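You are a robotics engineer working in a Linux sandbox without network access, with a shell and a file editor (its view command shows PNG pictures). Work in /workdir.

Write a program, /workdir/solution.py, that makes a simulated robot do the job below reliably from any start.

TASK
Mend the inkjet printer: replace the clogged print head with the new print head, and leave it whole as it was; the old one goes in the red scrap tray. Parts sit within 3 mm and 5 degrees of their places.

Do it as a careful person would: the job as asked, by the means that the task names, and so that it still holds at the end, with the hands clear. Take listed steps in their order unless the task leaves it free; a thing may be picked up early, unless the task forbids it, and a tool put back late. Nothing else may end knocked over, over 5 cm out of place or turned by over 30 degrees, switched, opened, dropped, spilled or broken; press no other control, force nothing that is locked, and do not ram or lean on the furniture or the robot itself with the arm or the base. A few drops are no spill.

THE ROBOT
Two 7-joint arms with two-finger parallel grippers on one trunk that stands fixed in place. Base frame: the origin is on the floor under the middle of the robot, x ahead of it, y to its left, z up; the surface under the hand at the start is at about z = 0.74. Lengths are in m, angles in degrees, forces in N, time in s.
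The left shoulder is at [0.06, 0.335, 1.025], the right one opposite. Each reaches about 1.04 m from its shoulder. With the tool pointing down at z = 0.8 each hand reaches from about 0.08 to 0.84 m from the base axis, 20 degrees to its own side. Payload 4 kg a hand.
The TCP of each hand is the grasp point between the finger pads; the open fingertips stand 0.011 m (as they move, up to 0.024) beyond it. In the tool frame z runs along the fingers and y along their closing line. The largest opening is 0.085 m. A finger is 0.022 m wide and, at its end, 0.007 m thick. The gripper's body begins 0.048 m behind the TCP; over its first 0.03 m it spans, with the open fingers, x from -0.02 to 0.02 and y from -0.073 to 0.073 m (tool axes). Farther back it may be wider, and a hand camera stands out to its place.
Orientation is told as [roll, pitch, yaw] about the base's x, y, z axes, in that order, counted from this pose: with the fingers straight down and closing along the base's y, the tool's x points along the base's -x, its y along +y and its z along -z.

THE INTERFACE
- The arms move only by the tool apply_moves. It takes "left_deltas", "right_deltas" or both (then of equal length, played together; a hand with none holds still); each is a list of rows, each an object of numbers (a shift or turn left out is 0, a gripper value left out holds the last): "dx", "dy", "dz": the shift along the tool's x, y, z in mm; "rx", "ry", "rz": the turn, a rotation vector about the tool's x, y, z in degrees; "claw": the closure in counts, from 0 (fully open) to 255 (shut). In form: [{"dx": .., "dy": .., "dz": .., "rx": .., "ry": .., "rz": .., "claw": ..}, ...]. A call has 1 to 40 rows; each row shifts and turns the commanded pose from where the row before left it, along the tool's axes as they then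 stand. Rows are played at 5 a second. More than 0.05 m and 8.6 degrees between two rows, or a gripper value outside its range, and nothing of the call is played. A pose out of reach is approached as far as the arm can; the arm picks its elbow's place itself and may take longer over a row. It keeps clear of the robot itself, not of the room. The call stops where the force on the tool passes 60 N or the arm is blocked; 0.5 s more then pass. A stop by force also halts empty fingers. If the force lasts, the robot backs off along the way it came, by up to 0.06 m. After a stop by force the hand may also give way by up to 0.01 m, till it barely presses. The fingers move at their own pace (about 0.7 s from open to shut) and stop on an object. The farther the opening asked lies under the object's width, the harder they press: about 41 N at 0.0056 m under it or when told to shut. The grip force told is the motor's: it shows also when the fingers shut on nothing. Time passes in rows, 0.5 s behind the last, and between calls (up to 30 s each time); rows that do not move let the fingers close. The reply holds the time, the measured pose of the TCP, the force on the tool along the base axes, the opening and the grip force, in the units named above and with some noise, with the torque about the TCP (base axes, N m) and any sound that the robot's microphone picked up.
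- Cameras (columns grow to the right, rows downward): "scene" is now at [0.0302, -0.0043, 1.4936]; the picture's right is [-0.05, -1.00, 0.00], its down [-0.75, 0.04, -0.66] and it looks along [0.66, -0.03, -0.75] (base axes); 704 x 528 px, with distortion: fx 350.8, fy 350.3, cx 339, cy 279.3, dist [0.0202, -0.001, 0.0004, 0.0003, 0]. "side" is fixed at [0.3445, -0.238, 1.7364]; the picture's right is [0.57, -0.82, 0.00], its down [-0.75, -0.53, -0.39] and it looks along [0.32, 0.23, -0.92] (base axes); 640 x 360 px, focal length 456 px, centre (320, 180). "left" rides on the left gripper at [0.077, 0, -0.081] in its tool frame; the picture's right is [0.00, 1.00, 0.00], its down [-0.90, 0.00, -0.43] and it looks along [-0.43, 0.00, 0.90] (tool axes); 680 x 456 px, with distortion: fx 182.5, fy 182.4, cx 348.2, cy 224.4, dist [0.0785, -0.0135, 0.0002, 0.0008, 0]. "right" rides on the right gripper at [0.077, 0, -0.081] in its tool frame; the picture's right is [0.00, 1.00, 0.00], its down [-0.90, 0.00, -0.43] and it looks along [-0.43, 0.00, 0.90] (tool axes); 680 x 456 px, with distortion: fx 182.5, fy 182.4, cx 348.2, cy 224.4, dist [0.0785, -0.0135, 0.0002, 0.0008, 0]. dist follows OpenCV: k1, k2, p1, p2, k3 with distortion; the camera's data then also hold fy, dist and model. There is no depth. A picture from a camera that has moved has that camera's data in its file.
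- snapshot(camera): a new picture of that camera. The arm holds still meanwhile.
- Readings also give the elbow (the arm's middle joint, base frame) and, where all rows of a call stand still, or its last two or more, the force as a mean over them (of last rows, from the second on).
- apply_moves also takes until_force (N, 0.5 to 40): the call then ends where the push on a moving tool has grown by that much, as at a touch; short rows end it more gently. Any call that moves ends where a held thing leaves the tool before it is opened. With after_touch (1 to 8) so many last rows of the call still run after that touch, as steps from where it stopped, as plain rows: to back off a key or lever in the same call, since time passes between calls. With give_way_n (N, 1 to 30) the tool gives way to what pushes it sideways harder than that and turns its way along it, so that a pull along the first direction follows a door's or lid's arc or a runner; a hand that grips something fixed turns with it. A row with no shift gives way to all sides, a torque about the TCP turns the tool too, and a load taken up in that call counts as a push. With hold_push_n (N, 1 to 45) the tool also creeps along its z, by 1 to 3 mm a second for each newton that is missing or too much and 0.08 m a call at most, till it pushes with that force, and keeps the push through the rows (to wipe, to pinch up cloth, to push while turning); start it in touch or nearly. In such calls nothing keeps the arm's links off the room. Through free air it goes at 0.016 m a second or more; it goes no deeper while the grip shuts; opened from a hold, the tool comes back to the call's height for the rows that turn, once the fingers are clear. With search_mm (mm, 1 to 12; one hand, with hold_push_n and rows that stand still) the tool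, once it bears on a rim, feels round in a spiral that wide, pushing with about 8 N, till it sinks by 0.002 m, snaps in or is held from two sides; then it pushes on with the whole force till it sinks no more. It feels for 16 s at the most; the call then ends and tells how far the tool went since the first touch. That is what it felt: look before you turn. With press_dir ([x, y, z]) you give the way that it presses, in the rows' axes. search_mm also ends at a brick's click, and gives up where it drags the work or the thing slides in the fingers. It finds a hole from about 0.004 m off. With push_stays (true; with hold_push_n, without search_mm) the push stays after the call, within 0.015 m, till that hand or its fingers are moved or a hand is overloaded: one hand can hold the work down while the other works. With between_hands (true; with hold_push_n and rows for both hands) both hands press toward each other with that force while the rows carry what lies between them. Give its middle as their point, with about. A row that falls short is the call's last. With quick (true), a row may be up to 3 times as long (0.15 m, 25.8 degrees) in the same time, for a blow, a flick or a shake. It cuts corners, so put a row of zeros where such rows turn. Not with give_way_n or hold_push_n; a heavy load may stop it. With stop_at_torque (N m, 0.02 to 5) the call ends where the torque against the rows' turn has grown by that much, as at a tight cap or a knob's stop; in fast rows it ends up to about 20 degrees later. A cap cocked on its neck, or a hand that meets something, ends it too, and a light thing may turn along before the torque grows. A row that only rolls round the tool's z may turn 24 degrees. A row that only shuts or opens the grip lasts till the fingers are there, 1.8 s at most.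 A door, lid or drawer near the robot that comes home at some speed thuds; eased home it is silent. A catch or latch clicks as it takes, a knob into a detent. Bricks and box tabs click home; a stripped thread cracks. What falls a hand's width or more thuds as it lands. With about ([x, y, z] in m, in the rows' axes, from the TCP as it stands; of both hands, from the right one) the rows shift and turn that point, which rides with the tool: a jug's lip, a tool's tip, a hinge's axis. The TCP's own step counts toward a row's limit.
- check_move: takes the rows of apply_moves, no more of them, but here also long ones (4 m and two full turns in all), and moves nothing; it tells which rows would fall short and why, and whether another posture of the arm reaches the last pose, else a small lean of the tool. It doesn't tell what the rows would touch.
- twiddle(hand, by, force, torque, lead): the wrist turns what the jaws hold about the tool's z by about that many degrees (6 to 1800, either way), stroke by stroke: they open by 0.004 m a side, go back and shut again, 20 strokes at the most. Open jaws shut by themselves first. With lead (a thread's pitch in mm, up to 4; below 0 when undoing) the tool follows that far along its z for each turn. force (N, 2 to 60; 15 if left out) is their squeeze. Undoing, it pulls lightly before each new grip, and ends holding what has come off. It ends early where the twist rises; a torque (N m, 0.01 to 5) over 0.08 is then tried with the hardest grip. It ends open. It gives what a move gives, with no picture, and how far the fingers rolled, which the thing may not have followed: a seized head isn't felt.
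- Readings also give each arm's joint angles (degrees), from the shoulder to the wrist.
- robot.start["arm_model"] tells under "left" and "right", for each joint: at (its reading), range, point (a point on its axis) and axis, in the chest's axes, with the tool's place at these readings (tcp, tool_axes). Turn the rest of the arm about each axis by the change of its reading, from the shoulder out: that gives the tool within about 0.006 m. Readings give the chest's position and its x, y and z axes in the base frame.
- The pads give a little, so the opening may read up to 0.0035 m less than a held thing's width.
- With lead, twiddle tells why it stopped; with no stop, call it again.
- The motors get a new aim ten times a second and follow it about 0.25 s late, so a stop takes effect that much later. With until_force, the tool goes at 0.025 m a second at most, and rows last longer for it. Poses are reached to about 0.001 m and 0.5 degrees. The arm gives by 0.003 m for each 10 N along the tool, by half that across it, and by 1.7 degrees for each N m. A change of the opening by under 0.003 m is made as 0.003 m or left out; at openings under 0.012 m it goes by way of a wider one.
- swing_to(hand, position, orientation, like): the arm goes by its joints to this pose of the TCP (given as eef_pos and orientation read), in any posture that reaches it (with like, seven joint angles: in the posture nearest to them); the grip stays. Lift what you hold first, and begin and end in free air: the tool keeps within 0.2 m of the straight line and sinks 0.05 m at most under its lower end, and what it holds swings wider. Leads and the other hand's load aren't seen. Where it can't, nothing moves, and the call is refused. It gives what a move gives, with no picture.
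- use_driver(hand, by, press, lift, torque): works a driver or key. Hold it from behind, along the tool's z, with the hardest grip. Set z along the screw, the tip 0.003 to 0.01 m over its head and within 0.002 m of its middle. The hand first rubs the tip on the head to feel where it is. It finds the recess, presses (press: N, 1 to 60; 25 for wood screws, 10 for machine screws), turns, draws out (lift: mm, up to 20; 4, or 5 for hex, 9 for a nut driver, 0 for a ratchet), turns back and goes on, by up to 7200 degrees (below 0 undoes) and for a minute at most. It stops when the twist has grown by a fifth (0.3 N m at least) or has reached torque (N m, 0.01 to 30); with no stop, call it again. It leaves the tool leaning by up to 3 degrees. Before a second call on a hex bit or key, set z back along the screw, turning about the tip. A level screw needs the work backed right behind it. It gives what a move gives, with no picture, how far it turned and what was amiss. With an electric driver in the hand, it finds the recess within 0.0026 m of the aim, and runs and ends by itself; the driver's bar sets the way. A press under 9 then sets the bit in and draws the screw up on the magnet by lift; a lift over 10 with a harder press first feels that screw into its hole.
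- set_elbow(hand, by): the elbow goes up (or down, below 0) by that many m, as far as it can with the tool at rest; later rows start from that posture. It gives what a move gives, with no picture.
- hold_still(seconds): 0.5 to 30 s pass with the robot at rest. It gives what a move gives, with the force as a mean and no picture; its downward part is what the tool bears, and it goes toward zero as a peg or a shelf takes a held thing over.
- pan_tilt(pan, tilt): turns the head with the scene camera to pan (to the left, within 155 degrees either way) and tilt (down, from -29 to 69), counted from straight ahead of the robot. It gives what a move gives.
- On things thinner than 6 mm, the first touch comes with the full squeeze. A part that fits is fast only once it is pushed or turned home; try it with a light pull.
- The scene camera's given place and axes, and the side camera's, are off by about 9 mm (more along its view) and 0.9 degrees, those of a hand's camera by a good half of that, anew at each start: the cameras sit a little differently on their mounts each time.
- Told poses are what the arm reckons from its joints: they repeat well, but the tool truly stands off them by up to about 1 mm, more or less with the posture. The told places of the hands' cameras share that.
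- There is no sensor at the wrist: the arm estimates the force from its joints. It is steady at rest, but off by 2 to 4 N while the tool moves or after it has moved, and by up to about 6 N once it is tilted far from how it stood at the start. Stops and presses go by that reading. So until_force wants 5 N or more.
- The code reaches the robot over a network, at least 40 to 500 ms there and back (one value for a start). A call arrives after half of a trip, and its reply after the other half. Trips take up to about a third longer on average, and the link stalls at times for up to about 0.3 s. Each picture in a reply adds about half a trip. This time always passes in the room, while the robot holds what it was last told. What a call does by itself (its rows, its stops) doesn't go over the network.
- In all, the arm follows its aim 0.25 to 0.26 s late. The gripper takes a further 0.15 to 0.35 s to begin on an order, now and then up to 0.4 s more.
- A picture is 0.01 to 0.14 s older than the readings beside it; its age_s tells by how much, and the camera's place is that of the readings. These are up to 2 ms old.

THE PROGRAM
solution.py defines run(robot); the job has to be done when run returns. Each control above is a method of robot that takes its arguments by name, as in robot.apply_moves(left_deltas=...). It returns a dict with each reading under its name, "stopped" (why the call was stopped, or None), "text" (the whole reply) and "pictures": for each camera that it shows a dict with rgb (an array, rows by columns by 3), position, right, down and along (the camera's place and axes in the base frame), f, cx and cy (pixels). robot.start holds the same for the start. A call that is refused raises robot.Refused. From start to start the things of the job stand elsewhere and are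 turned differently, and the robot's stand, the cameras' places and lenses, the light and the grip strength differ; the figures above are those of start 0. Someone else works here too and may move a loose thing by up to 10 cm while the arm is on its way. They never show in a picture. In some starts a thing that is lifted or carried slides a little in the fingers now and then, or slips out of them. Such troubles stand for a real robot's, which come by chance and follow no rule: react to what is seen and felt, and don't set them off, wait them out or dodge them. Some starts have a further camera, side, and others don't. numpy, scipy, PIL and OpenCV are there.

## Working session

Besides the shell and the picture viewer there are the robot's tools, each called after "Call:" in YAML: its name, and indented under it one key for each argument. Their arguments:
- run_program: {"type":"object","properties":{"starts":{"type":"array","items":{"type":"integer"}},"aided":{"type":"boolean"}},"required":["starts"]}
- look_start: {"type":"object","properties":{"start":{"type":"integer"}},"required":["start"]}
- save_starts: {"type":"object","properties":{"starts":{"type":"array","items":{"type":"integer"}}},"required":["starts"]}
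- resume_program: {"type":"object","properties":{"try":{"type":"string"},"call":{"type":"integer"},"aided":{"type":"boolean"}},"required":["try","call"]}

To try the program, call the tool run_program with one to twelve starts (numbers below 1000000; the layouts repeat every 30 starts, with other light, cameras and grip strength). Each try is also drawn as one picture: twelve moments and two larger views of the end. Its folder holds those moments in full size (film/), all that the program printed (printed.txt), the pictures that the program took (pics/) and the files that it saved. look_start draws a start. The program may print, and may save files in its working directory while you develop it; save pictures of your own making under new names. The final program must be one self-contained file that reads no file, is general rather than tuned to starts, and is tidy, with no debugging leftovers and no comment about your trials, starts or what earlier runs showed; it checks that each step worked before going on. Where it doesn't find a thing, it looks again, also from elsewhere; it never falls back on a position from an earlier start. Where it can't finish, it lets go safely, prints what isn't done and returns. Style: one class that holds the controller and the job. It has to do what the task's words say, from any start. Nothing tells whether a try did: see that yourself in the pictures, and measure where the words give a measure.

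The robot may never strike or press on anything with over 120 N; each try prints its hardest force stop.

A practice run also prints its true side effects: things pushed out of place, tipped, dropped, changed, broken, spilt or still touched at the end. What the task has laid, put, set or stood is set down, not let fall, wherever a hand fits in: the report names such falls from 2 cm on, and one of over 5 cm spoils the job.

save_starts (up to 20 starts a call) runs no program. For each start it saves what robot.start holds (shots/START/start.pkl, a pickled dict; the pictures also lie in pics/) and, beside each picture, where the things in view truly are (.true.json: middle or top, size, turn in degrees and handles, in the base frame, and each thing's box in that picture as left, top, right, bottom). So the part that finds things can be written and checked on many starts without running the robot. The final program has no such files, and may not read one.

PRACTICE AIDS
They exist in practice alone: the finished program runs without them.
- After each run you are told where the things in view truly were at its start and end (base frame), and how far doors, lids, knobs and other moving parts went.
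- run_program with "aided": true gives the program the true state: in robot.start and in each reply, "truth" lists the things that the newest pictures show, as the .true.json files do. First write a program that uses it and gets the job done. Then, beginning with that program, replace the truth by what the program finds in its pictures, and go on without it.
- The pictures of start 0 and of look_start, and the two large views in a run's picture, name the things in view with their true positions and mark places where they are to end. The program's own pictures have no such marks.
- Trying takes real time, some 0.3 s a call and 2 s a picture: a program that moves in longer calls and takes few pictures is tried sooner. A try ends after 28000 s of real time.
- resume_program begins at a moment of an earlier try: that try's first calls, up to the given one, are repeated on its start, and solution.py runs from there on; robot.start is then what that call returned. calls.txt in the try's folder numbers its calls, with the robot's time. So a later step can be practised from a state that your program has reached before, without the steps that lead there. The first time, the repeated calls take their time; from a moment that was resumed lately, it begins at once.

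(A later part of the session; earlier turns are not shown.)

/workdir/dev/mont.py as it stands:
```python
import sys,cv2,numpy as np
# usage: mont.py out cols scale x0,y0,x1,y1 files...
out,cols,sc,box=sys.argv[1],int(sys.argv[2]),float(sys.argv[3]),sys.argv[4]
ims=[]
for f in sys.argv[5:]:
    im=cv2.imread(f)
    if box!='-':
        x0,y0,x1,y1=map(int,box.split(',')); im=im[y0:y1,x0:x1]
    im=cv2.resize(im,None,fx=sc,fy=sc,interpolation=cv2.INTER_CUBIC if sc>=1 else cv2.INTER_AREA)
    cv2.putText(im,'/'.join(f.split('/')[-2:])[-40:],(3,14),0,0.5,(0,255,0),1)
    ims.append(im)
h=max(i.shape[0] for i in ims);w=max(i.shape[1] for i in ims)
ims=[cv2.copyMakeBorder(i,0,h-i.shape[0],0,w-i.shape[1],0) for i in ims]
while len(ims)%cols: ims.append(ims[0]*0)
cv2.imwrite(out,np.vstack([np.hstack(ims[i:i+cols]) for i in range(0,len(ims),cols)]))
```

```bash
cd /workdir; cat src/c_views.py src/d_search.py
```

```text
# ---------------------------------------------------------------- pictures

def make_view(picture, correction, blockers):
    """An undistorted picture whose colours are scaled so that the table has its usual blue."""
    lens = np.array([[picture["f"], 0, picture["cx"]], [0, picture.get("fy", picture["f"]), picture["cy"]], [0, 0, 1]])
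    distortion = np.array(picture.get("dist", np.zeros(5)), float)
    image = cv2.undistort(np.float32(picture["rgb"]) + 1, lens, distortion)
    valid = cv2.undistort(np.ones(image.shape[:2], np.float32), lens, distortion) > 0.999
    told = rigid(picture["position"])
    told[:3, :3] = Rotation.from_matrix(np.transpose([picture[key] for key in ("right", "down", "along")])).as_matrix()
    pixels = image[valid][::7]
    red, green, blue = pixels.T
    bluish = pixels[(blue > 1.2 * red) & (green > 1.08 * red) & (blue > 1.04 * green) & (green > 0.8 * np.median(green))]
    table = np.median(bluish, 0) if len(bluish) > 100 else COLOURS[TABLE] * 160
    image *= np.float32(COLOURS[TABLE] / table)
    valid = cv2.erode(np.uint8(valid), np.ones((7, 7)), borderValue=0)
    return SimpleNamespace(image=image, valid=valid, lens=lens, pose=told @ correction, blockers=blockers)


def project(view, points):
    """Pixels of base-frame points; points behind the camera fall outside the picture."""
    local = (points - view.pose[:3, 3]) @ view.pose[:3, :3]
    return local[..., :2] / np.maximum(local[..., 2:], 1e-4) * np.diag(view.lens)[:2] + view.lens[:2, 2]


def rays_through(view, pixels):
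    flat = (pixels - view.lens[:2, 2]) / np.diag(view.lens)[:2]
    return unit(np.column_stack([flat, np.ones(len(flat))])) @ view.pose[:3, :3].T


def look_up(image, pixels):
    """Values at the nearest pixels; those outside get the border's."""
    nearest = np.clip(pixels + 0.5, 0, (image.shape[1] - 1, image.shape[0] - 1)).astype(int)
    return image[nearest[..., 1], nearest[..., 0]]


def unblocked(view, pixels, distances):
    """Which pixels are inside the picture and not hidden by a gripper."""
    reach = cast(view.blockers, view.pose[:3, 3], rays_through(view, pixels), table=False)[0]
    return (look_up(view.valid, pixels) > 0) & (reach > distances)


# ---------------------------------------------------------------- fitting shapes to edges

SHADINGS = np.array([0.6, 1, 1.7])  # how much more light one side of an edge may get than the other


def match_edges(view, shape, pose, things, span):
    """Pairs the visible points of a shape's outline with the picture's edges, up to span pixels away."""
    eye = view.pose[:3, 3]
    points, tangents = place(pose, shape.outline), shape.tangents @ pose[:3, :3].T
    distances, pixels = np.linalg.norm(points - eye, axis=1), project(view, points)
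    along = project(view, points + MM * tangents) - pixels
    across = unit(along)[:, ::-1] * (1, -1)
    facing = np.einsum("nfk,nk->nf", shape.faces @ pose[:3, :3].T, unit(eye - points)).max(1)
    keep = np.flatnonzero((facing > 0.1) & unblocked(view, pixels, distances))
    keep = keep[cast(things, eye, unit(points[keep] - eye))[0] > distances[keep] - 2 * MM]
    paints = np.stack([cast(things, eye, rays_through(view, pixels[keep] + side * across[keep]))[1]
                       for side in (-3, -0.6, 0.6, 3)], 1)
    steps, plain = np.diff(COLOURS[paints], axis=1), paints[:, 1] == paints[:, 2]
    steps[plain] = abs(steps[plain]) + [[0], [0.05], [0]]
    strongest = np.einsum("nkc,nc->nk", steps, steps[:, 1]).argmax(1) == 1
    sharp = (shape.roundness[keep] == 0) & (shape.faces[keep, 0] != shape.faces[keep, 1]).any(1)
    usable = strongest & (sharp | ~plain)
    keep, steps, plain, paints = keep[usable], steps[usable, 1], plain[usable], paints[usable]
    offsets = np.arange(-span - 1, span + 1.1, 0.5)
    lines = np.float32(pixels[keep, None] + offsets[:, None] * across[keep, None])
    profile = cv2.remap(view.image, lines, None, cv2.INTER_LINEAR) if len(keep) else np.zeros((0, len(offsets), 3))
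    lit = unit(COLOURS[paints[:, 2]] * SHADINGS[:, None, None] - COLOURS[paints[:, 1]])
    rise = np.einsum("nkc,snc->snk", profile[:, 2:] - profile[:, :-2], lit).max(0)
    peaks = (rise[:, 1:-1] >= rise[:, :-2]) & (rise[:, 1:-1] > rise[:, 2:])
    full = 0.15 * np.linalg.norm(steps, axis=1, keepdims=True) * (0.4 + profile.mean((1, 2))[:, None]) + 0.03
    strength = np.clip(rise[:, 1:-1] / full, 0, 1.5) * peaks
    best, rows = (strength / (1 + (offsets[2:-2] / span) ** 2)).argmax(1), np.arange(len(keep))
    before, peak, after = (rise[rows, best + k] for k in range(3))
    found = offsets[best + 2] + np.clip(0.25 * (after - before) / (2 * peak - before - after + 1e-9), -0.25, 0.25)
    return SimpleNamespace(
        points=points[keep], across=across[keep], targets=pixels[keep] + found[:, None] * across[keep], offsets=found,
        strength=np.minimum(strength[rows, best], 1), length=np.linalg.norm(along[keep], axis=1) * (1 - 0.5 * plain),
        noise=np.hypot(0.5 + 0.2 * plain, shape.roundness[keep] * view.lens[0, 0] / distances[keep]))


def unpack(states, slack, pivot, mount_slack):
    """The motions of a group and of a camera's mount, from states that count in slacks.

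    A slack says how far off each may be: three shifts in mm and three turns in degrees."""
    moves = np.split(states * np.r_[slack, mount_slack] * np.tile([MM, MM, MM, 1, 1, 1], 2), 4, axis=-1)
    return pivot @ rigid(*moves[:2]) @ inverse(pivot), rigid(*moves[2:])


def fit(views, group, others, slack, pivot, mount_slack=(0,) * 6, state=np.zeros(12), spans=(5, 3, 2, 2)):
    """Moves a rigid group of (shape, pose) pairs about a pivot, and the camera on its mount, till the edges agree.

    Returns the group's motion, the mount's and the share of the edges found."""
    def arrange(state):
        motion, mount = unpack(state, slack, pivot, mount_slack)
        return motion, mount, [SimpleNamespace(**{**vars(view), "pose": view.pose @ mount}) for view in views]

    def misses(state):
        trial, _, seen = arrange(state)
        return np.concatenate([((project(seen[k], place(trial @ inverse(motion), m.points)) - m.targets) * m.across).sum(1)
                               for k, m in matches])

    for span in spans:
        motion, _, seen = arrange(state)
        moved = [(shape, motion @ pose) for shape, pose in group]
        matches = [(k, match_edges(view, *thing, moved + others, span)) for k, view in enumerate(seen) for thing in moved]
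        strength, noise, length = (np.concatenate([vars(m)[key] for _, m in matches]) for key in ("strength", "noise", "length"))
        error = misses(state)
        slopes = np.stack([misses(state + step) - error for step in 0.01 * np.eye(12)], 1) / 0.01
        change = np.zeros(12)
        for width in (0.6 * span, 0.4 * span, 0.3 * span):
            weight = 0.2 * (strength / noise) ** 2 / (1 + ((error + slopes @ change) / np.maximum(width, noise)) ** 2) ** 2
            change = -np.linalg.solve(slopes.T * weight @ slopes + np.eye(12), slopes.T * weight @ error + state)
        state = state + change
    agree = np.minimum(2 * strength, 1) * np.exp(-0.5 * ((error + slopes @ change) / (1.5 * noise)) ** 2)
    return *arrange(state)[:2], (agree * length).sum() / (length.sum() + 3)


# ---------------------------------------------------------------- maps of the table top

CELL = 2 * MM
MAP_CORNER = np.array([0.0, -0.9])
MAP_SHAPE = (900, 600)


def map_points(step=1):
    """The points of the table that the cells of a map stand for."""
    rows, columns = np.mgrid[:MAP_SHAPE[0]:step, :MAP_SHAPE[1]:step] + (step - 1) / 2
    return np.dstack([np.dstack([columns, rows]) * CELL + MAP_CORNER, np.full(rows.shape, TABLE_Z)])


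def map_at(chart, points):
    return look_up(chart, (points[..., :2] - MAP_CORNER) / CELL)


def disc(radius):
    return cv2.getStructuringElement(cv2.MORPH_ELLIPSE, (2 * round(radius) + 1,) * 2)


def relief(things):
    """A map of the heights of things, as seen from straight above."""
    heights, points = np.full(MAP_SHAPE, TABLE_Z, np.float32), map_points()
    for shape, pose in things:
        corners, sky = place(pose, shape.corners)[:, :2], pose[:3, 3] + 100 * UP
        near = within((corners.min(0), corners.max(0)), points[..., :2], CELL)
        rays = unit(points[near] - sky)
        heights[near] = np.maximum(heights[near], sky[2] + rays[:, 2] * cast([(shape, pose)], sky, rays)[0])
    return heights


def rise_needed(heights, poses, points):
    """How far each pose has to go up to bring its points clear of a map of heights."""
    rises = []
    for chunk in np.array_split(poses, len(poses) * len(points) // 200000 + 1):
        placed = place(chunk, points)
        rises.append((map_at(heights, placed) - placed[..., 2]).max(1))
    return np.concatenate(rises)


def chart_clutter(view, things):
    """Maps what is neither table nor a known thing: its greatest possible height, and where it is bulky."""
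    paints = predict(view, things)[1]
    bare = cv2.medianBlur(np.uint8(likelihoods(view.image)[..., TABLE] > -2), 3) > 0
    known = cv2.dilate(np.uint8(paints != TABLE), disc(4)) > 0
    points = map_points(2)
    foreign = cv2.morphologyEx(np.uint8(look_up(~bare & ~known, project(view, points))), cv2.MORPH_OPEN, disc(1))
    bulk = cv2.morphologyEx(foreign, cv2.MORPH_OPEN, disc(14))
    column, height = foreign > 0, np.zeros(foreign.shape, np.float32)
    for level in np.arange(0.01, 0.3, 0.01):
        height[column] = level
        column &= ~look_up(bare, project(view, points + level * UP))
    beyond_front_edge = np.cumsum(foreign == 0, 1) > 20
    height = np.minimum(height, 6 * CELL * cv2.distanceTransform(foreign, cv2.DIST_L2, 3)) * beyond_front_edge
    return [chart.repeat(2, 0).repeat(2, 1) for chart in (TABLE_Z + height, cv2.dilate(bulk, disc(2)) > 0)]


# ---------------------------------------------------------------- searching by colour

QUARTER_TURNS = rigid(turn=[turn for turn in Rotation.create_group("O").as_rotvec(degrees=True) if turn.any()])
ALL_TURNS = rigid(turn=Rotation.random(3000, 0).as_rotvec(degrees=True))


def likelihoods(colours):
    """For each colour and paint, the log likelihood against the best fitting paint: from -4 to 0."""
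    bright, usual = colours.mean(-1, keepdims=True) + 1e-3, COLOURS.mean(1)
    hue, hues = colours / bright, COLOURS / usual[:, None]
    hue_miss = (hue ** 2).sum(-1, keepdims=True) - 2 * hue @ hues.T + (hues ** 2).sum(1)
    brighter = np.log(bright / usual) / PAINTS[:, 3]
    variance = PAINTS[:, 4] ** 2 + (0.012 / bright) ** 2
    likely = -0.5 * (np.maximum(brighter, -brighter / 1.6) ** 2 + hue_miss / variance) - np.log(PAINTS[:, 3] * variance)
    return np.maximum(likely - np.maximum(likely.max(-1, keepdims=True), 1), -4)


def predict(view, things):
    """The distance and the paint that each pixel should show."""
    height, width = view.valid.shape
    rays = rays_through(view, grid(np.arange(0, height, 2), np.arange(0, width, 2))[:, ::-1] + 0.5)
    return [layer.reshape(-1, (width + 1) // 2).repeat(2, 0).repeat(2, 1)[:height, :width]
            for layer in cast(things, view.pose[:3, 3], rays)]


def weigh(view, things, bulk):
    """Gives the view its evidence of something besides the known things: odds for each paint, and edges by direction."""
    smooth = cv2.GaussianBlur(view.image, (3, 3), 0.6)
    likely = likelihoods(smooth)
    view.depth, paints = predict(view, things + view.blockers)
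    expected = np.max([np.where(cv2.dilate(np.uint8(paints == k), disc(2)), likely[..., k], -3) for k in range(len(PAINTS))], 0)
    rays = rays_through(view, grid(*map(np.arange, paints.shape))[:, ::-1]).reshape(*paints.shape, 3)
    unknown = (paints == TABLE) & map_at(bulk, view.pose[:3, 3] + rays * view.depth[..., None])
    view.odds = (likely - np.where(unknown, 0, expected)[..., None]).astype(np.float32)
    view.depth[view.valid == 0] = 0
    jumps = cv2.morphologyEx(np.float32(paints + np.log(view.depth + MM)), cv2.MORPH_GRADIENT, disc(2)) > 0.08
    grey = np.log(smooth.mean(2) + 0.1)
    slope = (cv2.Sobel(grey, cv2.CV_32F, 1, 0) + 1j * cv2.Sobel(grey, cv2.CV_32F, 0, 1)) * ~(jumps | unknown)
    turned = slope[..., None] * np.exp(-1j * np.pi / 8 * np.arange(8))
    edges = cv2.dilate(np.float32(np.clip(2.5 * (abs(turned.real) - 2 * abs(turned.imag)) - 0.3, 0, 1)), disc(1))
    view.edges = cv2.GaussianBlur(edges, (0, 0), 1.2) - cv2.blur(edges, (25, 25))


def glimpse(view, points):
    """The flat index of each point's pixel, and whether the point lies before the known things."""
    index = look_up(np.arange(view.depth.size).reshape(view.depth.shape), project(view, points))
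    rays = points - view.pose[:3, 3]
    return index, np.einsum("...c,...c", rays, rays) < (view.depth.ravel()[index] + 5 * MM) ** 2


def evidence(views, shape, poses, count):
    """How well each pose explains weighed views, from so many points of the shape's skin and of its outline."""
    scores = []
    for chunk in np.array_split(poses, len(poses) * count // 50000 + 1):
        skin, outline, score = place(chunk, shape.skin[:count]), place(chunk, shape.outline[:count]), 0
        nudged = place(chunk, shape.outline[:count] + MM * shape.tangents[:count])
        for view in views:
            eyes = unit(np.einsum("nij,ni->nj", chunk[:, :3, :3], view.pose[:3, 3] - chunk[:, :3, 3]))
            index, seen = glimpse(view, skin)
            odds = view.odds.ravel()[index * len(PAINTS) + shape.skin_paints[:count]]
            score = score + (np.maximum(eyes @ shape.normals[:count].T, 0) * seen * odds).mean(1)
            index, seen = glimpse(view, outline)
            along = project(view, nudged) - project(view, outline)
            direction = np.int64(np.arctan2(along[..., 1], along[..., 0]) * 8 / np.pi + 12.5) % 8
            facing = np.maximum(eyes @ shape.faces[:count, 0].T, eyes @ shape.faces[:count, 1].T) > 0.05
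            score = score + (facing * seen * view.edges.ravel()[index * 8 + direction]).mean(1)
        scores.append(score / len(views))
    return np.concatenate(scores)


def shortlist(views, shape, poses, keep):
    """The few distinct poses with the most evidence."""
    for count, share in ((25, 20000), (90, 1500), (500, 500)):
        poses = poses[np.argsort(-evidence(views, shape, poses, count))[:share]]
    kept = []
    while len(poses) and len(kept) < keep:
        kept.append(poses[0])
        far = np.linalg.norm(poses[:, :3, 3] - poses[0, :3, 3], axis=1) > 0.012
        poses = poses[far | (np.linalg.norm(turn_of(inverse(poses[0]) @ poses), axis=1) > 25)]
    return kept


def rough_state(views, group, slack, pivot, mount_slack):
    """A state to start a fit from, found by sampling ever closer round the guesses with the most evidence."""
    random, mean, covariance = np.random.default_rng(0), np.zeros(12), 2 * np.eye(12)
    for _ in range(12):
        states = random.multivariate_normal(mean, covariance, 500)
        motions, mounts = unpack(states, slack, pivot, mount_slack)
        scores = -0.003 * (states ** 2).sum(1)
        for view, (shape, pose) in itertools.product(views, group):
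            count = min(len(shape.skin) // 8, 500)
            poses = view.pose @ inverse(view.pose @ mounts) @ motions @ pose
            scores += evidence([view], shape, poses, count) * count / 500
        best = states[np.argsort(-scores)[:60]]
        mean, covariance = best.mean(0), 0.7 * np.cov(best.T) + 0.3 * covariance
    return mean


def resting_poses(views, shape, turns, places, heights):
    """The turns at the places where the views show most of the shape's paints, each let down on the heights."""
    ball = shape.skin[:100] * np.linspace(0.3, 0.9, 100)[:, None]
    middles = rigid(np.column_stack([places, np.zeros(len(places))]))
    middles[:, 2, 3] = rise_needed(heights, middles, ball)
    promise = 0
    for view in views:
        index, seen = glimpse(view, place(middles, ball))
        promise += (view.odds[..., np.unique(shape.skin_paints)].max(2).clip(0).ravel()[index] * seen).mean(1)
    places = places[np.argsort(-promise)[:200000 // len(turns)]]
    poses = np.repeat(turns, len(places), 0)
    poses[:, :2, 3] = np.tile(places, (len(turns), 1))
    poses[:, 2, 3] = rise_needed(heights, poses, 0.9 * np.vstack([shape.corners, shape.skin[:60]]))
    poses[:, 2, 3] -= 0.1 * underside(shape, poses)
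    return poses


def colour_agreement(views, thing, others):
    """The share of a thing's visible skin that has its own paint in the pictures; rare paints count more."""
    (shape, pose), fits, paints = thing, [[0.0]], [[TABLE]]
    points = place(pose, shape.skin[:700])
    for view in views:
        eye = view.pose[:3, 3]
        pixels, distances = project(view, points), np.linalg.norm(points - eye, axis=1)
        seen = unblocked(view, pixels, distances) & (cast([thing] + others, eye, unit(points - eye))[0] > distances - MM)
        seen &= (shape.normals[:700] @ pose[:3, :3].T * unit(eye - points)).sum(1) > 0.2
        paints.append(shape.skin_paints[:700][seen])
        likely = likelihoods(look_up(view.image, pixels[seen]))[np.arange(seen.sum()), paints[-1]]
        fits.append(np.minimum((likely + 4) / 3, 1))
    fits, paints = np.concatenate(fits), np.concatenate(paints)
    return np.average(fits, weights=np.bincount(paints)[paints] ** -0.5)


def refine(views, shape, pose, others, slack, axes=np.eye(4)):
    """A sighting of one shape: its pose fitted to the edges, and how far edges and colours bear it out."""
    pivot = shifted(axes, pose[:3, 3] - axes[:3, 3])
    motion, _, edges = fit(views, [(shape, pose)], others, slack, pivot)
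    colours = colour_agreement(views, (shape, motion @ pose), others)
    odds = evidence(views, shape, (motion @ pose)[None], 600)[0]
    merit = edges + colours + 2 * odds
    return SimpleNamespace(pose=motion @ pose, edges=edges, colours=colours, odds=odds, merit=merit,
                           sure=merit > 2.4 or edges > 0.55 and colours > 0.4 and odds > 0.15)


def best_sighting(views, shape, poses, others, slack, axes=np.eye(4)):
    return max((refine(views, shape, pose, others, slack, axes) for pose in poses), key=lambda sighting: sighting.merit)


def best_twin(views, shape, pose, turns, others, slack):
    """The best sighting of a shape that fills about the same room as in a pose, but lies another way up or round."""
    twins = pose @ QUARTER_TURNS
    twins = twins[(abs(twins[:, None, 2, :3] - turns[None, :, 2, :3]).max(2) < 0.25).any(1)]
    twins[:, 2, 3] += underside(shape, pose) - underside(shape, twins)
    return best_sighting(views, shape, shortlist(views, shape, twins, 4), others, slack)


def recognise(views, shape, turns, places, heights, others, slack):
    """The best sighting of a shape that lies in one of the turns near one of the places."""
    poses = shortlist(views, shape, resting_poses(views, shape, turns, places, heights), 8)
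    found = best_sighting(views, shape, poses, others, slack)
    return max(found, best_twin(views, shape, found.pose, turns, others, slack), key=lambda sighting: sighting.merit)
```

```bash
cd /workdir; cat dev/debug.py dev/drops.py dev/replay.py dev/h.py; cat src/b_models.py | head -5; ls dev
```

```text
# ================================================================ development logging
import pickle as _pickle, time as _time, traceback as _tb
_NAMES={'colour cartridge':'colour ink cartridge','black cartridge':'black ink cartridge','old head':'clogged print head','new head':'new print head','tray':'red scrap tray','printer':'inkjet printer'}
import builtins as _bi
_LOG=[]
def print(*a):
    line=' '.join(map(str,a))
    with open('log.txt','a') as f: f.write(line+'\n')
    if line.startswith(('Trying','Stopping','Not done','The ','Traceback','real time')): _LOG.append(line[:1500].replace('Trying again: the ','').replace(' out of the fingers',''))
np.set_printoptions(suppress=True,linewidth=220)
def _show(T): return 'p%s r%s'%((T[:3,3]*1e3).round(1).tolist(),turn_of(T).round(1).tolist())
def _tp(T): return 'p%s yaw %.1f tilt %.1f'%((T[:3,3]*1e3).round(1).tolist(),yaw_of(T),tilt_of(T))
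class _Spy:
    def __init__(s,r): s._r=r; s.truth={}; s.fresh=[]; s.n=0; s.calls=0; s.start=r.start; s.Refused=r.Refused
    def __getattr__(s,k):
        f=getattr(s._r,k)
        def g(**kw):
            rep=f(**kw); s.calls+=1
            if rep.get('truth'):
                s.fresh=rep['truth']
                for o in rep['truth']: s.truth[o['name']]=o
            if k=='snapshot': s.pic=rep['pictures'][kw['camera']]
            elif k=='check_move':
                if 'fall short' in rep['text']: print('      CHECK',rep['text'][:400].replace('\n',' '))
            else:
                h=kw.get('hand') or ('left' if 'left_deltas' in kw else 'right'); rows=kw.get(h+'_deltas',[])
                print('      #%d %s'%(s.calls,k[:5]),h[0],len(rows),'t',rep['t'],rep[h+'_eef_pos'],rep[h+'_orientation'],'F',rep[h+'_force'],'w',rep[h+'_gripper_width'],'j',[round(j) for j in rep[h+'_joint angles']],{a:b for a,b in kw.items() if a=='until_force'} or '',(rep['stopped'] or '')[:90],rep.get('heard',''))
            return rep
        return g
def _true(spy,name):
    for o in spy.fresh:
        if o['name']==_NAMES[name]:
            T=rigid(o['centre'],(0,0,o['yaw']+90))
            if name=='printer': T[:3,3]-=T[:3,0]*0.024
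            if name in('printer','tray'): T[2,3]=0.74
            return T,o['tilt']
def _err(self,name,pose):
    t=_true(self.robot,name)
    if t is None: return '%s: %s'%(name,_tp(pose))
    return '%s: %s ERR %s dyaw %.1f (true tilt %d)'%(name,_tp(pose),((pose-t[0])[:3,3]*1e3).round(1).tolist(),(yaw_of(pose)-yaw_of(t[0])+180)%360-180,t[1])
_fit,_best=fit,best_sighting
def fit(views,group,*a,**k):
    r=_fit(views,group,*a,**k)
    if len(group)>1 or len(a)>3 and np.any(a[3]): print('    fit share %.2f'%r[2],'mount',_show(r[1]))
    return r
_twin=best_twin; _QUIET=[0]
def best_twin(*a):
    _QUIET[0]=1; r=_twin(*a); _QUIET[0]=0; print('    twin merit %.2f'%r.merit); return r
def best_sighting(*a,**k):
    r=_best(*a,**k)
    if not _QUIET[0]: print('    sighting e %.2f c %.2f o %.2f'%(r.edges,r.colours,r.odds),'m %.2f'%r.merit,'SURE' if r.sure else 'unsure',_tp(r.pose))
    return r
class _Debug(PrinterRepair):
    def look(self,camera):
        v=super().look(camera); r=self.robot; r.n+=1; tag='%03d_%s'%(r.n,camera)
        print('    look',tag)
        state={k:x for k,x in vars(self).items() if k not in('robot','readings','clutter','bulk')}
        _pickle.dump(dict(r.pic,hand=camera,rep={k:x for k,x in self.readings.items() if k!='pictures'},truth=r.fresh,state=state),open(tag+'.pkl','wb'))
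        return v
    def survey(self):
        super().survey(); np.savez_compressed('clutter.npz',clutter=self.clutter,bulk=self.bulk)
        print('  survey',[_tp(self.places[n]) for n in('tray','new head')])
    def confirm(self,name,view):
        print('  confirm',name); super().confirm(name,view); print('  confirmed',_err(self,name,self.places[name]))
    def measure_printer(self,*a):
        super().measure_printer(*a); print('  measured',_err(self,'printer',self.places['printer']),'mount',_show(self.mounts['right']))
    def hunt(self):
        n=self.lost[0]; print('HUNT',self.lost); t=_time.time(); super().hunt(); print('  found',_err(self,n,self.places[n]),'%.0f s'%(_time.time()-t))
    def see_grip(self,view):
        s=super().see_grip(view); h=self.held; T=self.tool(h.hand)
        print('  grip known',_err(self,h.name,T@h.grip))
        if s is not None: print('  grip seen ',_err(self,h.name,T@s),'| vs ref %.1f mm %.1f deg'%(gap(h.seen,s)[0]*1e3,gap(h.seen,s)[1]))
        return s
    def best_pick(self,name,goal):
        t=_time.time(); r=super().best_pick(name,goal); print('PICK',name,goal,r[0],'seating',r[1].seating,'w',round(r[1].width*1e3),'gape',r[2],_tp(self.places[name]@r[1].pose@DOWN),'%.1f s'%(_time.time()-t)); return r
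    def put(self,goal):
        print('PUT',self.held.name,goal); super().put(goal)
    def slide_printer(self,goal):
        print('SLIDE to',_tp(goal)); return super().slide_printer(goal)
def run(robot):
    t=_time.time()
    try: _Debug(_Spy(robot)).mend()
    except Exception: print(_tb.format_exc())
    print('real time %.0f s, cpu %.0f s'%(_time.time()-t,_time.process_time())); _bi.print(' | '.join(_LOG)[-1400:])


class _Debug(_Debug):
    """practice only: lets each part go once over the printer, to exercise the recovery"""
    def follow(self,hand,path):
        if not hasattr(self,'dropped'): self.dropped=set(); self.rng=np.random.default_rng(int(_time.time()*1000)%2**31)
        h=self.held
        if h and h.hand==hand and len(path)>8 and (h.name,len(self.latched)) not in self.dropped:
            local=(inverse(self.places['printer'])@path@h.grip)[:,:3,3]
            over=np.flatnonzero((local[:,0]>-0.1)&(abs(local[:,1])<0.19)&(local[:,0]<0.1)&(local[:,2]>0.13))
            if len(over)>2:
                self.dropped.add((h.name,len(self.latched)))
                if self.rng.random()<0.6:
                    k=max(int(self.rng.choice(over))-2,0); rows=rows_along(np.concatenate([[self.tool(hand)],path]))[:k+4]
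                    rows[k]['claw']=round(255*(1-(h.width+0.02)/WIDEST)); self.held=None; self.play(hand,rows+STILL)
                    self.lost=h.name,(self.tool(hand)@h.grip)[:3,3]
                    raise Setback(f'the {h.name} TESTDROP')
        super().follow(hand,path)
"""offline replay of confirm / align on recorded pictures"""
from h import *
import re,types
def module(folder='src'):
    G={}; exec(''.join(open(f).read() for f in sorted(glob.glob(f'/workdir/{folder}/*.py'))),G); return G
def log_of(d):
    f=d+'/log.txt'
    return open(f if os.path.exists(f) else d+'/printed.txt').read().split('\n')
def restore(G,d,tag):
    p=load(f'{d}/{tag}'); job=G['PrinterRepair'](types.SimpleNamespace(start=p['rep'])); vars(job).update(p['state'])
    if os.path.exists(d+'/clutter.npz'):
        c=np.load(d+'/clutter.npz'); job.clutter,job.bulk=c['clutter'],c['bulk']
    return job,p,view_of(G,p,job.mounts[p['hand']])
def confirms(pat='01[2-9]*'):
    for d in sorted(glob.glob('/workdir/runs/'+pat)):
        tag=None
        for l in log_of(d):
            m=re.match(r'    look (\S+)',l)
            if m: tag=m[1]
            m=re.match(r'  confirm (.*)',l)
            if m: yield d,tag,m[1]
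def measures(pat='01[2-9]*'):
    for d in sorted(glob.glob('/workdir/runs/'+pat)):
        tags=[]
        for l in log_of(d):
            m=re.match(r'    look (\S+)',l)
            if m: tags.append(m[1])
            if l.startswith('  measured'): yield d,tags[-3:]
import sys,glob,pickle,json,os,time
import numpy as np, cv2
def src(*names):
    return ''.join(open(f).read() for f in sorted(glob.glob('/workdir/src/*.py')) if not names or os.path.basename(f)[0] in names)
NAMES={'colour cartridge':'colour ink cartridge','black cartridge':'black ink cartridge','old head':'clogged print head','new head':'new print head','tray':'red scrap tray','printer':'inkjet printer'}
def load(f): return pickle.load(open(f if f.endswith('.pkl') else f+'.pkl','rb'))
from scipy.spatial.transform import Rotation as Rot
def tcp(rep,h):
    T=np.eye(4); T[:3,3]=rep[h+'_eef_pos']; T[:3,:3]=Rot.from_euler('xyz',rep[h+'_orientation'],degrees=True).as_matrix()@np.diag([-1.,1,-1]); return T
def truth(p,name):
    for o in p['truth'] or []:
        if o['name']==NAMES[name]:
            T=np.eye(4); T[:3,3]=o['centre']; T[:3,:3]=Rot.from_euler('z',o['yaw']+90,degrees=True).as_matrix()
            if name=='printer': T[:3,3]-=T[:3,0]*0.024; T[2,3]=0.74
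            if name=='tray': T[2,3]=0.74
            return T
def view_of(G,p,corr=np.eye(4)):
    bl=[(G['gripper_shape'](p['rep'][h+'_gripper_width']),tcp(p['rep'],h)) for h in ('left','right')]
    return G['make_view'](p,corr,bl)
def overlay(G,view,things,draw=None,sc=2,box=None,gain=150,span=2):
    im=np.clip(view.image[...,::-1]*gain,0,255).astype(np.uint8)
    if box is None: box=(0,0,im.shape[1],im.shape[0])
    x0,y0,x1,y1=box; im=cv2.copyMakeBorder(im,300,300,300,300,0)[y0+300:y1+300,x0+300:x1+300]
    im=cv2.resize(im,None,fx=sc,fy=sc,interpolation=cv2.INTER_CUBIC)
    for t in (things if draw is None else draw):
        m=G['match_edges'](view,*t,things,span); px=(G['project'](view,m.points)-(x0,y0)+.5)*sc-.5
        for q,s,o in zip(px,m.strength,m.offsets):
            if 0<=q[0]<im.shape[1]-1 and 0<=q[1]<im.shape[0]-1: cv2.circle(im,(int(q[0]*16),int(q[1]*16)),12,(0,255,0) if s>.4 and abs(o)<.8 else (0,0,255),-1,cv2.LINE_AA,4)
    return im
def around(G,view,point,r):
    u,v=np.clip(G['project'](view,np.array(point)[None])[0],0,(view.image.shape[1],view.image.shape[0])).round().astype(int); return (u-r,v-r,u+r,v+r)
def sheet(ims,cols,out='/workdir/pics/m.png',names=None):
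    h=max(i.shape[0] for i in ims);w=max(i.shape[1] for i in ims)
    ims=[cv2.copyMakeBorder(i,0,h-i.shape[0],0,w-i.shape[1],0) for i in ims]
    for i,n in zip(ims,names or []): cv2.putText(i,n,(3,14),0,0.5,(0,255,255),1)
    while len(ims)%cols: ims.append(ims[0]*0)
    cv2.imwrite(out,np.vstack([np.hstack(ims[i:i+cols]) for i in range(0,len(ims),cols)]))
def show(T): return 'p %s r %s'%((T[:3,3]*1e3).round(1),Rot.from_matrix(T[:3,:3]).as_rotvec(degrees=True).round(2))
np.set_printoptions(suppress=True,linewidth=200)
def ortho(G,view,pose,axis,level,lo,hi,res=3,gain=150,gridmm=10):
    ax=[k for k in range(3) if k!=axis]
    a=np.arange(lo[0],hi[0],1/res); b=np.arange(lo[1],hi[1],1/res)
    P=np.zeros((len(a),len(b),3)); P[...,ax[0]]=a[:,None]; P[...,ax[1]]=b[None]; P[...,axis]=level
    px=G['project'](view,G['place'](pose,P.reshape(-1,3)*1e-3)).reshape(len(a),len(b),2).astype(np.float32)
    im=np.clip(cv2.remap(view.image,px,None,cv2.INTER_CUBIC)[...,::-1]*gain,0,255).astype(np.uint8)
    for x in range(int(np.ceil(lo[0]/gridmm))*gridmm,int(hi[0]),gridmm):
        r=int((x-lo[0])*res); im[r,::5]=(0,255,0); cv2.putText(im,str(x),(0,r),0,0.33,(0,0,255),1)
    for y in range(int(np.ceil(lo[1]/gridmm))*gridmm,int(hi[1]),gridmm):
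        c=int((y-lo[1])*res); im[::5,c]=(0,255,0); cv2.putText(im,str(y),(c,im.shape[0]-3),0,0.33,(0,0,255),1)
    return im
def dataset(G,pat='*',hand='right'):
    """yields (file, picture, view, {name: pose}) with the true poses of upright things"""
    C=load('/workdir/dev/cal')
    for d,(P,mt) in C.items():
        known={}
        for f in sorted(glob.glob(f'/workdir/runs/{d}/*.pkl')):
            p=load(f)
            for n in NAMES:
                T=truth(p,n)
                if T is not None:
                    o=[o for o in p['truth'] if o['name']==NAMES[n]][0]
                    if o['tilt']<=2: known[n]=T
                    else: known.pop(n,None)
            import fnmatch
            if p['hand']==hand and fnmatch.fnmatch(os.path.basename(f)[3:-4],pat): yield d[4:]+'/'+os.path.basename(f)[:-4],p,view_of(G,p,mt if hand=='right' else np.eye(4)),dict(known)
def shot(i,cam='scene'):
    s=pickle.load(open(f'/workdir/shots/{i}/start.pkl','rb'))
    return dict(s['pictures'][cam],hand=cam,rep=s,truth=json.load(open(f'/workdir/shots/{i}/pics/000_{cam}.true.json'))['things'])


# ---------------------------------------------------------------- the things
# Each part's frame lies in the middle of its bounds, turned as it sits in the printer:
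# x to the back, y to the left. The printer's frame lies on the table under the head's seat.
base.py
build.sh
cal.pkl
cal.py
col.pkl
debug.py
drops.py
e1.py
e2.py
e3.py
e4.py
e5.py
e6.py
e7.py
h.py
lib4.py
lines.py
mont.py
ortho.py
post.py
replay.py
t1.py
t10.py
t11.py
t12.py
t13.py
t14.py
t15.py
t16.py
t17.py
t18.py
t19.py
t2.py
t20.py
t3.py
t4.py
t5.py
t6.py
t7.py
t8.py
t9.py
torq.py
tr.py
tri.py
```

```bash
cd /workdir; grep -v '^      #' runs/015_start2/log.txt | tail -60 | cut -c1-220; ls runs/015_start2 | head -100
```

```text
    look 001_scene
    sighting e 0.88 c 0.90 o 0.96 m 3.71 SURE p[624.0, -234.8, 738.9] yaw 0.2 tilt 0.4
    look 002_right
    look 003_right
    look 004_right
    fit share 0.83 mount p[5.5, -3.3, 0.5] r[0.5, 0.5, 0.1]
  measured printer: p[616.4, -240.2, 740.0] yaw 0.5 tilt 0.0 ERR [0.4, -0.2, 0.0] dyaw 0.5 (true tilt 0) mount p[5.5, -3.3, 0.5] r[0.5, 0.5, 0.1]
    look 005_scene
    fit share 0.84 mount p[5.7, -3.7, -15.0] r[-0.5, -0.2, 0.1]
    sighting e 0.89 c 0.86 o 1.27 m 4.29 SURE p[566.1, 57.9, 740.1] yaw -180.0 tilt 0.0
    twin merit 4.15
    sighting e 0.87 c 0.67 o 0.51 m 2.55 SURE p[726.9, 74.9, 764.7] yaw -64.9 tilt 0.0
    twin merit 0.86
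    look 006_left
    look 007_left
    look 008_left
    fit share 0.76 mount p[-6.4, -3.7, 3.7] r[0.5, -0.6, -0.8]
  survey ['p[566.1, 57.9, 740.1] yaw -180.0 tilt 0.0', 'p[726.9, 74.9, 764.7] yaw -64.9 tilt 0.0']
SLIDE to p[573.1, -252.2, 740.0] yaw 0.5 tilt 0.0
    look 009_right
    look 010_right
    look 011_right
    fit share 0.83 mount p[-0.0, -0.0, -0.0] r[0.0, 0.0, 0.0]
  measured printer: p[573.2, -251.4, 740.0] yaw 1.2 tilt 0.1 ERR [0.2, 0.0, -0.0] dyaw 0.2 (true tilt 0) mount p[5.5, -3.3, 0.5] r[0.5, 0.5, 0.1]
PICK colour cartridge table right seating True w 53 gape 0.018 p[578.2, -262.3, 883.5] yaw 91.2 tilt 0.1 0.1 s
    look 012_right
  confirm colour cartridge
    fit share 0.88 mount p[0.0, 0.0, 0.0] r[0.0, 0.0, 0.0]
  confirmed colour cartridge: p[578.3, -262.5, 849.9] yaw 1.4 tilt 0.1 ERR [0.3, -0.5, -0.1] dyaw 0.4 (true tilt 0)
    look 013_right
  grip known colour cartridge: p[578.3, -262.5, 849.9] yaw 1.4 tilt 0.1 ERR [0.3, -0.5, -0.1] dyaw 0.4 (true tilt 0)
  grip seen  colour cartridge: p[578.2, -262.6, 849.6] yaw 1.3 tilt 0.7 ERR [0.2, -0.6, -0.4] dyaw 0.3 (true tilt 0) | vs ref 0.4 mm 0.7 deg
PUT colour cartridge table
Trying again: the colour cartridge TESTDROP.
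HUNT ('colour cartridge', array([ 0.49843297, -0.28812468,  0.89512324]))
    look 014_right
    look 015_right
    look 016_right
    sighting e 0.51 c 0.82 o 0.55 m 2.43 SURE p[540.7, -380.9, 803.1] yaw -5.6 tilt 89.9
    twin merit 2.13
    sighting e 0.52 c 0.79 o 0.61 m 2.53 SURE p[540.8, -380.8, 803.1] yaw -6.6 tilt 88.3
    twin merit 2.17
    look 017_right
    look 018_right
    look 019_right
    sighting e 0.68 c 0.79 o 0.55 m 2.57 SURE p[540.2, -381.5, 803.6] yaw -5.6 tilt 90.0
    twin merit 2.56
    sighting e 0.66 c 0.79 o 0.62 m 2.69 SURE p[539.8, -382.2, 804.9] yaw -7.0 tilt 86.9
    twin merit 2.55
  found colour cartridge: p[539.8, -382.2, 804.9] yaw -7.0 tilt 86.9 ERR [-0.2, -0.2, 1.9] dyaw -94.0 (true tilt 90) 110 s
Stopping: the colour cartridge lies where it cannot be taken. Not done: colour cartridge to the table, black cartridge to the table, old head to the tray, new head to the printer, black cartridge to the printer, colour c
SLIDE to p[616.4, -240.2, 740.0] yaw 0.5 tilt 0.0
    look 020_right
    look 021_right
    look 022_right
    fit share 0.82 mount p[0.1, -0.2, 0.1] r[-0.1, -0.0, -0.0]
  measured printer: p[613.1, -238.7, 739.9] yaw 0.3 tilt 0.1 ERR [0.1, 0.3, -0.1] dyaw 0.3 (true tilt 0) mount p[5.5, -3.6, 0.6] r[0.4, 0.5, 0.1]
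real time 405 s, cpu 78 s
001_scene.pkl
002_right.pkl
003_right.pkl
004_right.pkl
005_scene.pkl
006_left.pkl
007_left.pkl
008_left.pkl
009_right.pkl
010_right.pkl
011_right.pkl
012_right.pkl
013_right.pkl
014_right.pkl
015_right.pkl
016_right.pkl
017_right.pkl
018_right.pkl
019_right.pkl
020_right.pkl
021_right.pkl
022_right.pkl
calls.txt
clutter.npz
film
film.png
log.txt
pics
printed.txt
solution.py
```

```bash
cd /workdir; grep -v '^      #' runs/015_start17/log.txt | tail -75 | cut -c1-220
```

```text
    look 058_right
  confirm black cartridge
    sighting e 0.46 c 0.67 o 0.67 m 2.47 SURE p[892.3, -95.6, 765.0] yaw 93.9 tilt 95.5
  confirmed black cartridge: p[892.3, -95.6, 765.0] yaw 93.9 tilt 95.5 ERR [363.3, 35.4, -38.0] dyaw -175.1 (true tilt 90)
Trying again: the fingers missed the black cartridge.
HUNT ('black cartridge', array([ 0.89229644, -0.09557111,  0.76504058]))
    look 059_right
    look 060_right
    look 061_right
    sighting e 0.41 c 0.75 o 0.65 m 2.46 SURE p[920.6, -101.7, 748.8] yaw 3.6 tilt 90.0
    twin merit 2.37
    sighting e 0.46 c 0.79 o 0.71 m 2.68 SURE p[907.0, -98.6, 763.6] yaw -87.4 tilt 95.5
    twin merit 2.77
  found black cartridge: p[907.0, -100.1, 763.8] yaw 94.9 tilt 95.7 ERR [378.0, 30.9, -39.2] dyaw -174.1 (true tilt 90) 28 s
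PICK black cartridge printer right seating False w 53 gape 0.02 p[894.2, -101.0, 781.3] yaw -175.3 tilt 35.7 0.3 s
    look 062_right
  confirm black cartridge
    sighting e 0.43 c 0.69 o 0.67 m 2.46 SURE p[903.4, -93.2, 764.2] yaw 94.3 tilt 96.2
  confirmed black cartridge: p[903.4, -93.2, 764.2] yaw 94.3 tilt 96.2 ERR [374.4, 37.8, -38.8] dyaw -174.7 (true tilt 90)
Trying again: the fingers missed the black cartridge.
HUNT ('black cartridge', array([ 0.90344019, -0.093154  ,  0.76424514]))
    look 063_right
    look 064_right
    look 065_right
    sighting e 0.31 c 0.75 o 0.51 m 2.07 unsure p[924.2, -102.3, 750.9] yaw -84.8 tilt 90.0
    twin merit 2.07
    sighting e 0.26 c 0.75 o 0.49 m 1.99 unsure p[913.6, -95.3, 760.7] yaw -79.0 tilt 71.6
    twin merit 1.96
    look 066_scene
    sighting e 0.43 c 0.86 o 0.56 m 2.42 SURE p[936.1, -95.3, 750.2] yaw -90.0 tilt 90.0
    twin merit 2.34
    look 067_right
    look 068_right
    look 069_right
    sighting e 0.29 c 0.70 o 0.42 m 1.82 unsure p[927.5, -86.9, 749.3] yaw -87.8 tilt 90.0
    twin merit 1.84
    sighting e 0.31 c 0.68 o 0.44 m 1.87 unsure p[910.4, -89.4, 759.3] yaw -79.5 tilt 74.4
    twin merit 1.89
    look 070_right
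    look 071_right
    look 072_right
    sighting e 0.48 c 0.80 o 0.08 m 1.44 unsure p[608.3, -179.1, 869.4] yaw 0.2 tilt 89.9
    twin merit 1.39
    sighting e 0.19 c 0.76 o 0.03 m 1.02 unsure p[602.5, -130.9, 843.6] yaw -103.8 tilt 33.4
    twin merit 0.98
    look 073_left
    look 074_left
    look 075_left
    sighting e 0.62 c 0.78 o 0.04 m 1.48 unsure p[610.6, -92.8, 886.3] yaw -107.5 tilt 180.0
    twin merit 1.42
    sighting e 0.25 c 0.42 o 0.12 m 0.92 unsure p[873.3, -81.7, 771.2] yaw 73.6 tilt 63.3
    twin merit 0.83
    look 076_right
    look 077_right
    look 078_right
    sighting e 0.58 c 0.84 o 0.08 m 1.58 unsure p[591.2, -319.0, 814.0] yaw 89.6 tilt 90.0
    twin merit 1.55
    sighting e 0.46 c 0.83 o 0.04 m 1.38 unsure p[590.0, -342.4, 823.8] yaw 179.3 tilt 40.5
    twin merit 1.50
    look 079_right
    look 080_right
    look 081_right
    sighting e 0.59 c 0.94 o 0.12 m 1.77 unsure p[594.4, -196.7, 798.3] yaw -89.6 tilt 90.0
    twin merit 1.75
    sighting e 0.67 c 0.86 o 0.23 m 1.99 SURE p[529.0, -130.3, 803.3] yaw -11.4 tilt 90.6
    twin merit 1.96
  found black cartridge: p[529.0, -130.3, 803.3] yaw -11.4 tilt 90.6 ERR [0.0, 0.7, 0.3] dyaw 79.6 (true tilt 90) 218 s
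Stopping: the black cartridge lies where it cannot be taken. Not done: black cartridge to the printer, colour cartridge to the printer.
SLIDE to p[665.3, -238.2, 740.0] yaw 0.2 tilt 0.0
    look 082_right
    look 083_right
    look 084_right
    fit share 0.80 mount p[0.1, -0.5, 0.2] r[-0.1, -0.0, -0.0]
  measured printer: p[664.5, -238.3, 739.8] yaw -0.1 tilt 0.1 ERR [-0.5, 1.7, -0.2] dyaw -0.1 (true tilt 0) mount p[-5.7, 3.4, 13.0] r[0.3, -0.1, -0.0]
real time 1178 s, cpu 305 s
```

```bash
cd /workdir; grep -v '^      #' runs/015_start17/log.txt | sed -n '/TESTDROP/,$p' | head -90 | cut -c1-200; ls runs/015_start17/pics | head -5; python3 dev/mont.py pics/m.png 2 1 - runs/015_start2/pics/*01[789]_right.png runs/015_start17/pics/*08[01]_right.png runs/015_start17/pics/*058_right.png
```

```text
Trying again: the old head TESTDROP.
HUNT ('old head', array([ 0.57939284, -0.12508007,  0.89444941]))
    look 022_right
    look 023_right
    look 024_right
    sighting e 0.72 c 0.80 o 0.52 m 2.56 SURE p[557.4, -158.1, 812.8] yaw 2.9 tilt 0.1
    twin merit 0.87
    sighting e 0.73 c 0.80 o 0.52 m 2.56 SURE p[557.4, -158.2, 812.7] yaw 2.8 tilt 0.6
    twin merit 0.92
  found old head: p[557.4, -158.1, 812.8] yaw 2.9 tilt 0.1 ERR [-0.6, 1.9, -0.2] dyaw -0.1 (true tilt 0) 31 s
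PICK old head tray right seating True w 8 gape 0.02 p[529.6, -159.6, 844.5] yaw -87.1 tilt 0.1 0.6 s
    look 025_right
  confirm old head
    sighting e 0.76 c 0.86 o 0.56 m 2.75 SURE p[557.2, -158.0, 812.9] yaw 2.8 tilt 0.1
    twin merit 1.44
  confirmed old head: p[557.2, -158.0, 812.9] yaw 2.8 tilt 0.1 ERR [-0.8, 2.0, -0.1] dyaw -0.2 (true tilt 0)
    look 026_right
  grip known old head: p[557.2, -158.0, 812.9] yaw 2.8 tilt 0.1 ERR [-0.8, 2.0, -0.1] dyaw -0.2 (true tilt 0)
  grip seen  old head: p[556.9, -158.7, 812.4] yaw 2.7 tilt 0.1 ERR [-1.1, 1.3, -0.6] dyaw -0.3 (true tilt 0) | vs ref 0.9 mm 0.1 deg
PUT old head tray
    look 027_right
  grip known old head: p[616.1, 61.7, 778.0] yaw 0.7 tilt 0.1 ERR [-0.9, 1.7, -1.0] dyaw 0.7 (true tilt 0)
  grip seen  old head: p[616.0, 60.8, 777.5] yaw 0.6 tilt 0.1 ERR [-1.0, 0.8, -1.5] dyaw 0.6 (true tilt 0) | vs ref 0.3 mm 0.3 deg
  confirm tray
    sighting e 0.89 c 0.88 o 0.70 m 3.17 SURE p[618.8, 55.1, 739.9] yaw -180.0 tilt 0.1
    twin merit 3.00
  confirmed tray: p[618.8, 55.1, 739.9] yaw -180.0 tilt 0.1 ERR [-1.2, 0.1, -0.1] dyaw -180.0 (true tilt 0)
    look 028_right
  confirm old head
    sighting e 0.80 c 0.72 o 0.78 m 3.09 SURE p[618.7, 53.8, 768.5] yaw -0.4 tilt 0.0
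    twin merit 1.44
  confirmed old head: p[618.7, 53.8, 768.5] yaw -0.4 tilt 0.0 ERR [-1.3, 1.8, -0.5] dyaw 0.6 (true tilt 0)
  confirm tray
    sighting e 0.89 c 0.89 o 0.85 m 3.48 SURE p[619.0, 57.3, 739.7] yaw -179.9 tilt 0.1
    twin merit 3.46
  confirmed tray: p[619.0, 57.3, 739.7] yaw -179.9 tilt 0.1 ERR [-1.0, 2.3, -0.3] dyaw -179.9 (true tilt 0)
PICK new head printer left seating False w 52 gape 0.02 p[732.3, 56.0, 776.8] yaw 141.6 tilt 15.1 0.6 s
    look 029_left
  confirm new head
    sighting e 0.85 c 0.57 o 0.39 m 2.21 SURE p[760.0, 29.7, 764.2] yaw -38.9 tilt 0.0
    twin merit 0.65
  confirmed new head: p[760.0, 29.7, 764.2] yaw -38.9 tilt 0.0 ERR [1.0, -0.3, -0.8] dyaw 0.1 (true tilt 0)
    look 030_left
  grip known new head: p[760.0, 29.7, 764.2] yaw -38.9 tilt 0.0 ERR [1.0, -0.3, -0.8] dyaw 0.1 (true tilt 0)
  grip seen  new head: p[760.1, 29.5, 763.5] yaw -39.0 tilt 0.6 ERR [1.1, -0.5, -1.5] dyaw 0.0 (true tilt 0) | vs ref 0.7 mm 0.7 deg
PUT new head printer
    look 031_left
  grip known new head: p[390.6, -159.5, 773.4] yaw -60.0 tilt 0.4 ERR [0.6, 0.5, -0.6] dyaw 0.0 (true tilt 0)
  grip seen  new head: p[390.7, -159.9, 772.7] yaw -60.0 tilt 0.2 ERR [0.7, 0.1, -1.3] dyaw 0.0 (true tilt 0) | vs ref 0.2 mm 0.3 deg
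    look 032_left
  confirm new head
    sighting e 0.86 c 0.63 o 0.44 m 2.38 SURE p[391.5, -161.0, 764.0] yaw -59.9 tilt 0.1
    twin merit 0.79
  confirmed new head: p[391.5, -161.0, 764.0] yaw -59.9 tilt 0.1 ERR [0.5, 0.0, -1.0] dyaw 0.1 (true tilt 0)
PICK new head printer right seating True w 8 gape 0.02 p[377.5, -136.9, 795.8] yaw -149.9 tilt 0.1 0.8 s
    look 033_right
  confirm new head
    sighting e 0.76 c 0.69 o 0.60 m 2.65 SURE p[390.8, -160.3, 763.9] yaw -60.5 tilt 0.2
    twin merit 1.37
  confirmed new head: p[390.8, -160.3, 763.9] yaw -60.5 tilt 0.2 ERR [-0.2, 0.7, -1.1] dyaw -0.5 (true tilt 0)
    look 034_right
  grip known new head: p[390.8, -160.3, 763.9] yaw -60.5 tilt 0.2 ERR [-0.2, 0.7, -1.1] dyaw 0.5 (true tilt 0)
  grip seen  new head: p[390.8, -160.1, 763.9] yaw -60.6 tilt 0.9 ERR [-0.2, 0.9, -1.1] dyaw 0.4 (true tilt 0) | vs ref 0.2 mm 0.9 deg
PUT new head printer
Trying again: the new head TESTDROP.
HUNT ('new head', array([ 0.52166117, -0.2511677 ,  0.87333697]))
    look 035_right
    look 036_right
    look 037_right
    sighting e 0.73 c 0.57 o 0.30 m 1.90 SURE p[434.0, -156.5, 764.5] yaw 87.0 tilt 0.1
    twin merit 0.34
    sighting e 0.73 c 0.57 o 0.30 m 1.91 SURE p[434.0, -156.4, 764.4] yaw 86.9 tilt 0.5
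    twin merit 0.47
    look 038_right
    look 039_right
    look 040_right
    sighting e 0.78 c 0.81 o 0.69 m 2.97 SURE p[433.6, -155.7, 764.6] yaw 86.9 tilt 0.2
    twin merit 1.23
    sighting e 0.78 c 0.81 o 0.69 m 2.97 SURE p[433.6, -155.6, 764.6] yaw 87.0 tilt 0.4
    twin merit 1.23
  found new head: p[433.6, -155.7, 764.6] yaw 86.9 tilt 0.2 ERR [-0.4, 1.3, -0.4] dyaw -0.1 (true tilt 0) 73 s
PICK new head printer right seating True w 8 gape 0.02 p[432.1, -183.4, 796.4] yaw 176.9 tilt 0.2 0.6 s
    look 041_right
  confirm new head
    sighting e 0.78 c 0.78 o 0.55 m 2.67 SURE p[433.3, -155.9, 764.4] yaw 87.0 tilt 0.2
    twin merit 1.49
  confirmed new head: p[433.3, -155.9, 764.4] yaw 87.0 tilt 0.2 ERR [-0.7, 1.1, -0.6] dyaw -0.0 (true tilt 0)
    look 042_right
  grip known new head: p[433.3, -155.9, 764.4] yaw 87.0 tilt 0.2 ERR [-0.7, 0.1, -0.6] dyaw -0.0 (true tilt 0)
  grip seen  new head: p[433.4, -155.8, 766.2] yaw 87.0 tilt 2.5 ERR [-0.6, 0.2, 1.2] dyaw 0.0 (true tilt 0) | vs ref 1.8 mm 2.5 deg
000_left.json
000_left.png
000_right.json
000_right.png
000_scene.json[ WARN:0@0.021] global loadsave.cpp:275 findDecoder imread_('runs/015_start17/pics/*08[01]_right.png'): can't open/read file: check file path/integrity
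Traceback (most recent call last):
  File "/workdir/dev/mont.py", line 9, in <module>
    im=cv2.resize(im,None,fx=sc,fy=sc,interpolation=cv2.INTER_CUBIC if sc>=1 else cv2.INTER_AREA)
cv2.error: OpenCV(4.12.0) /io/opencv/modules/imgproc/src/resize.cpp:4208: error: (-215:Assertion failed) !ssize.empty() in function 'resize'
```

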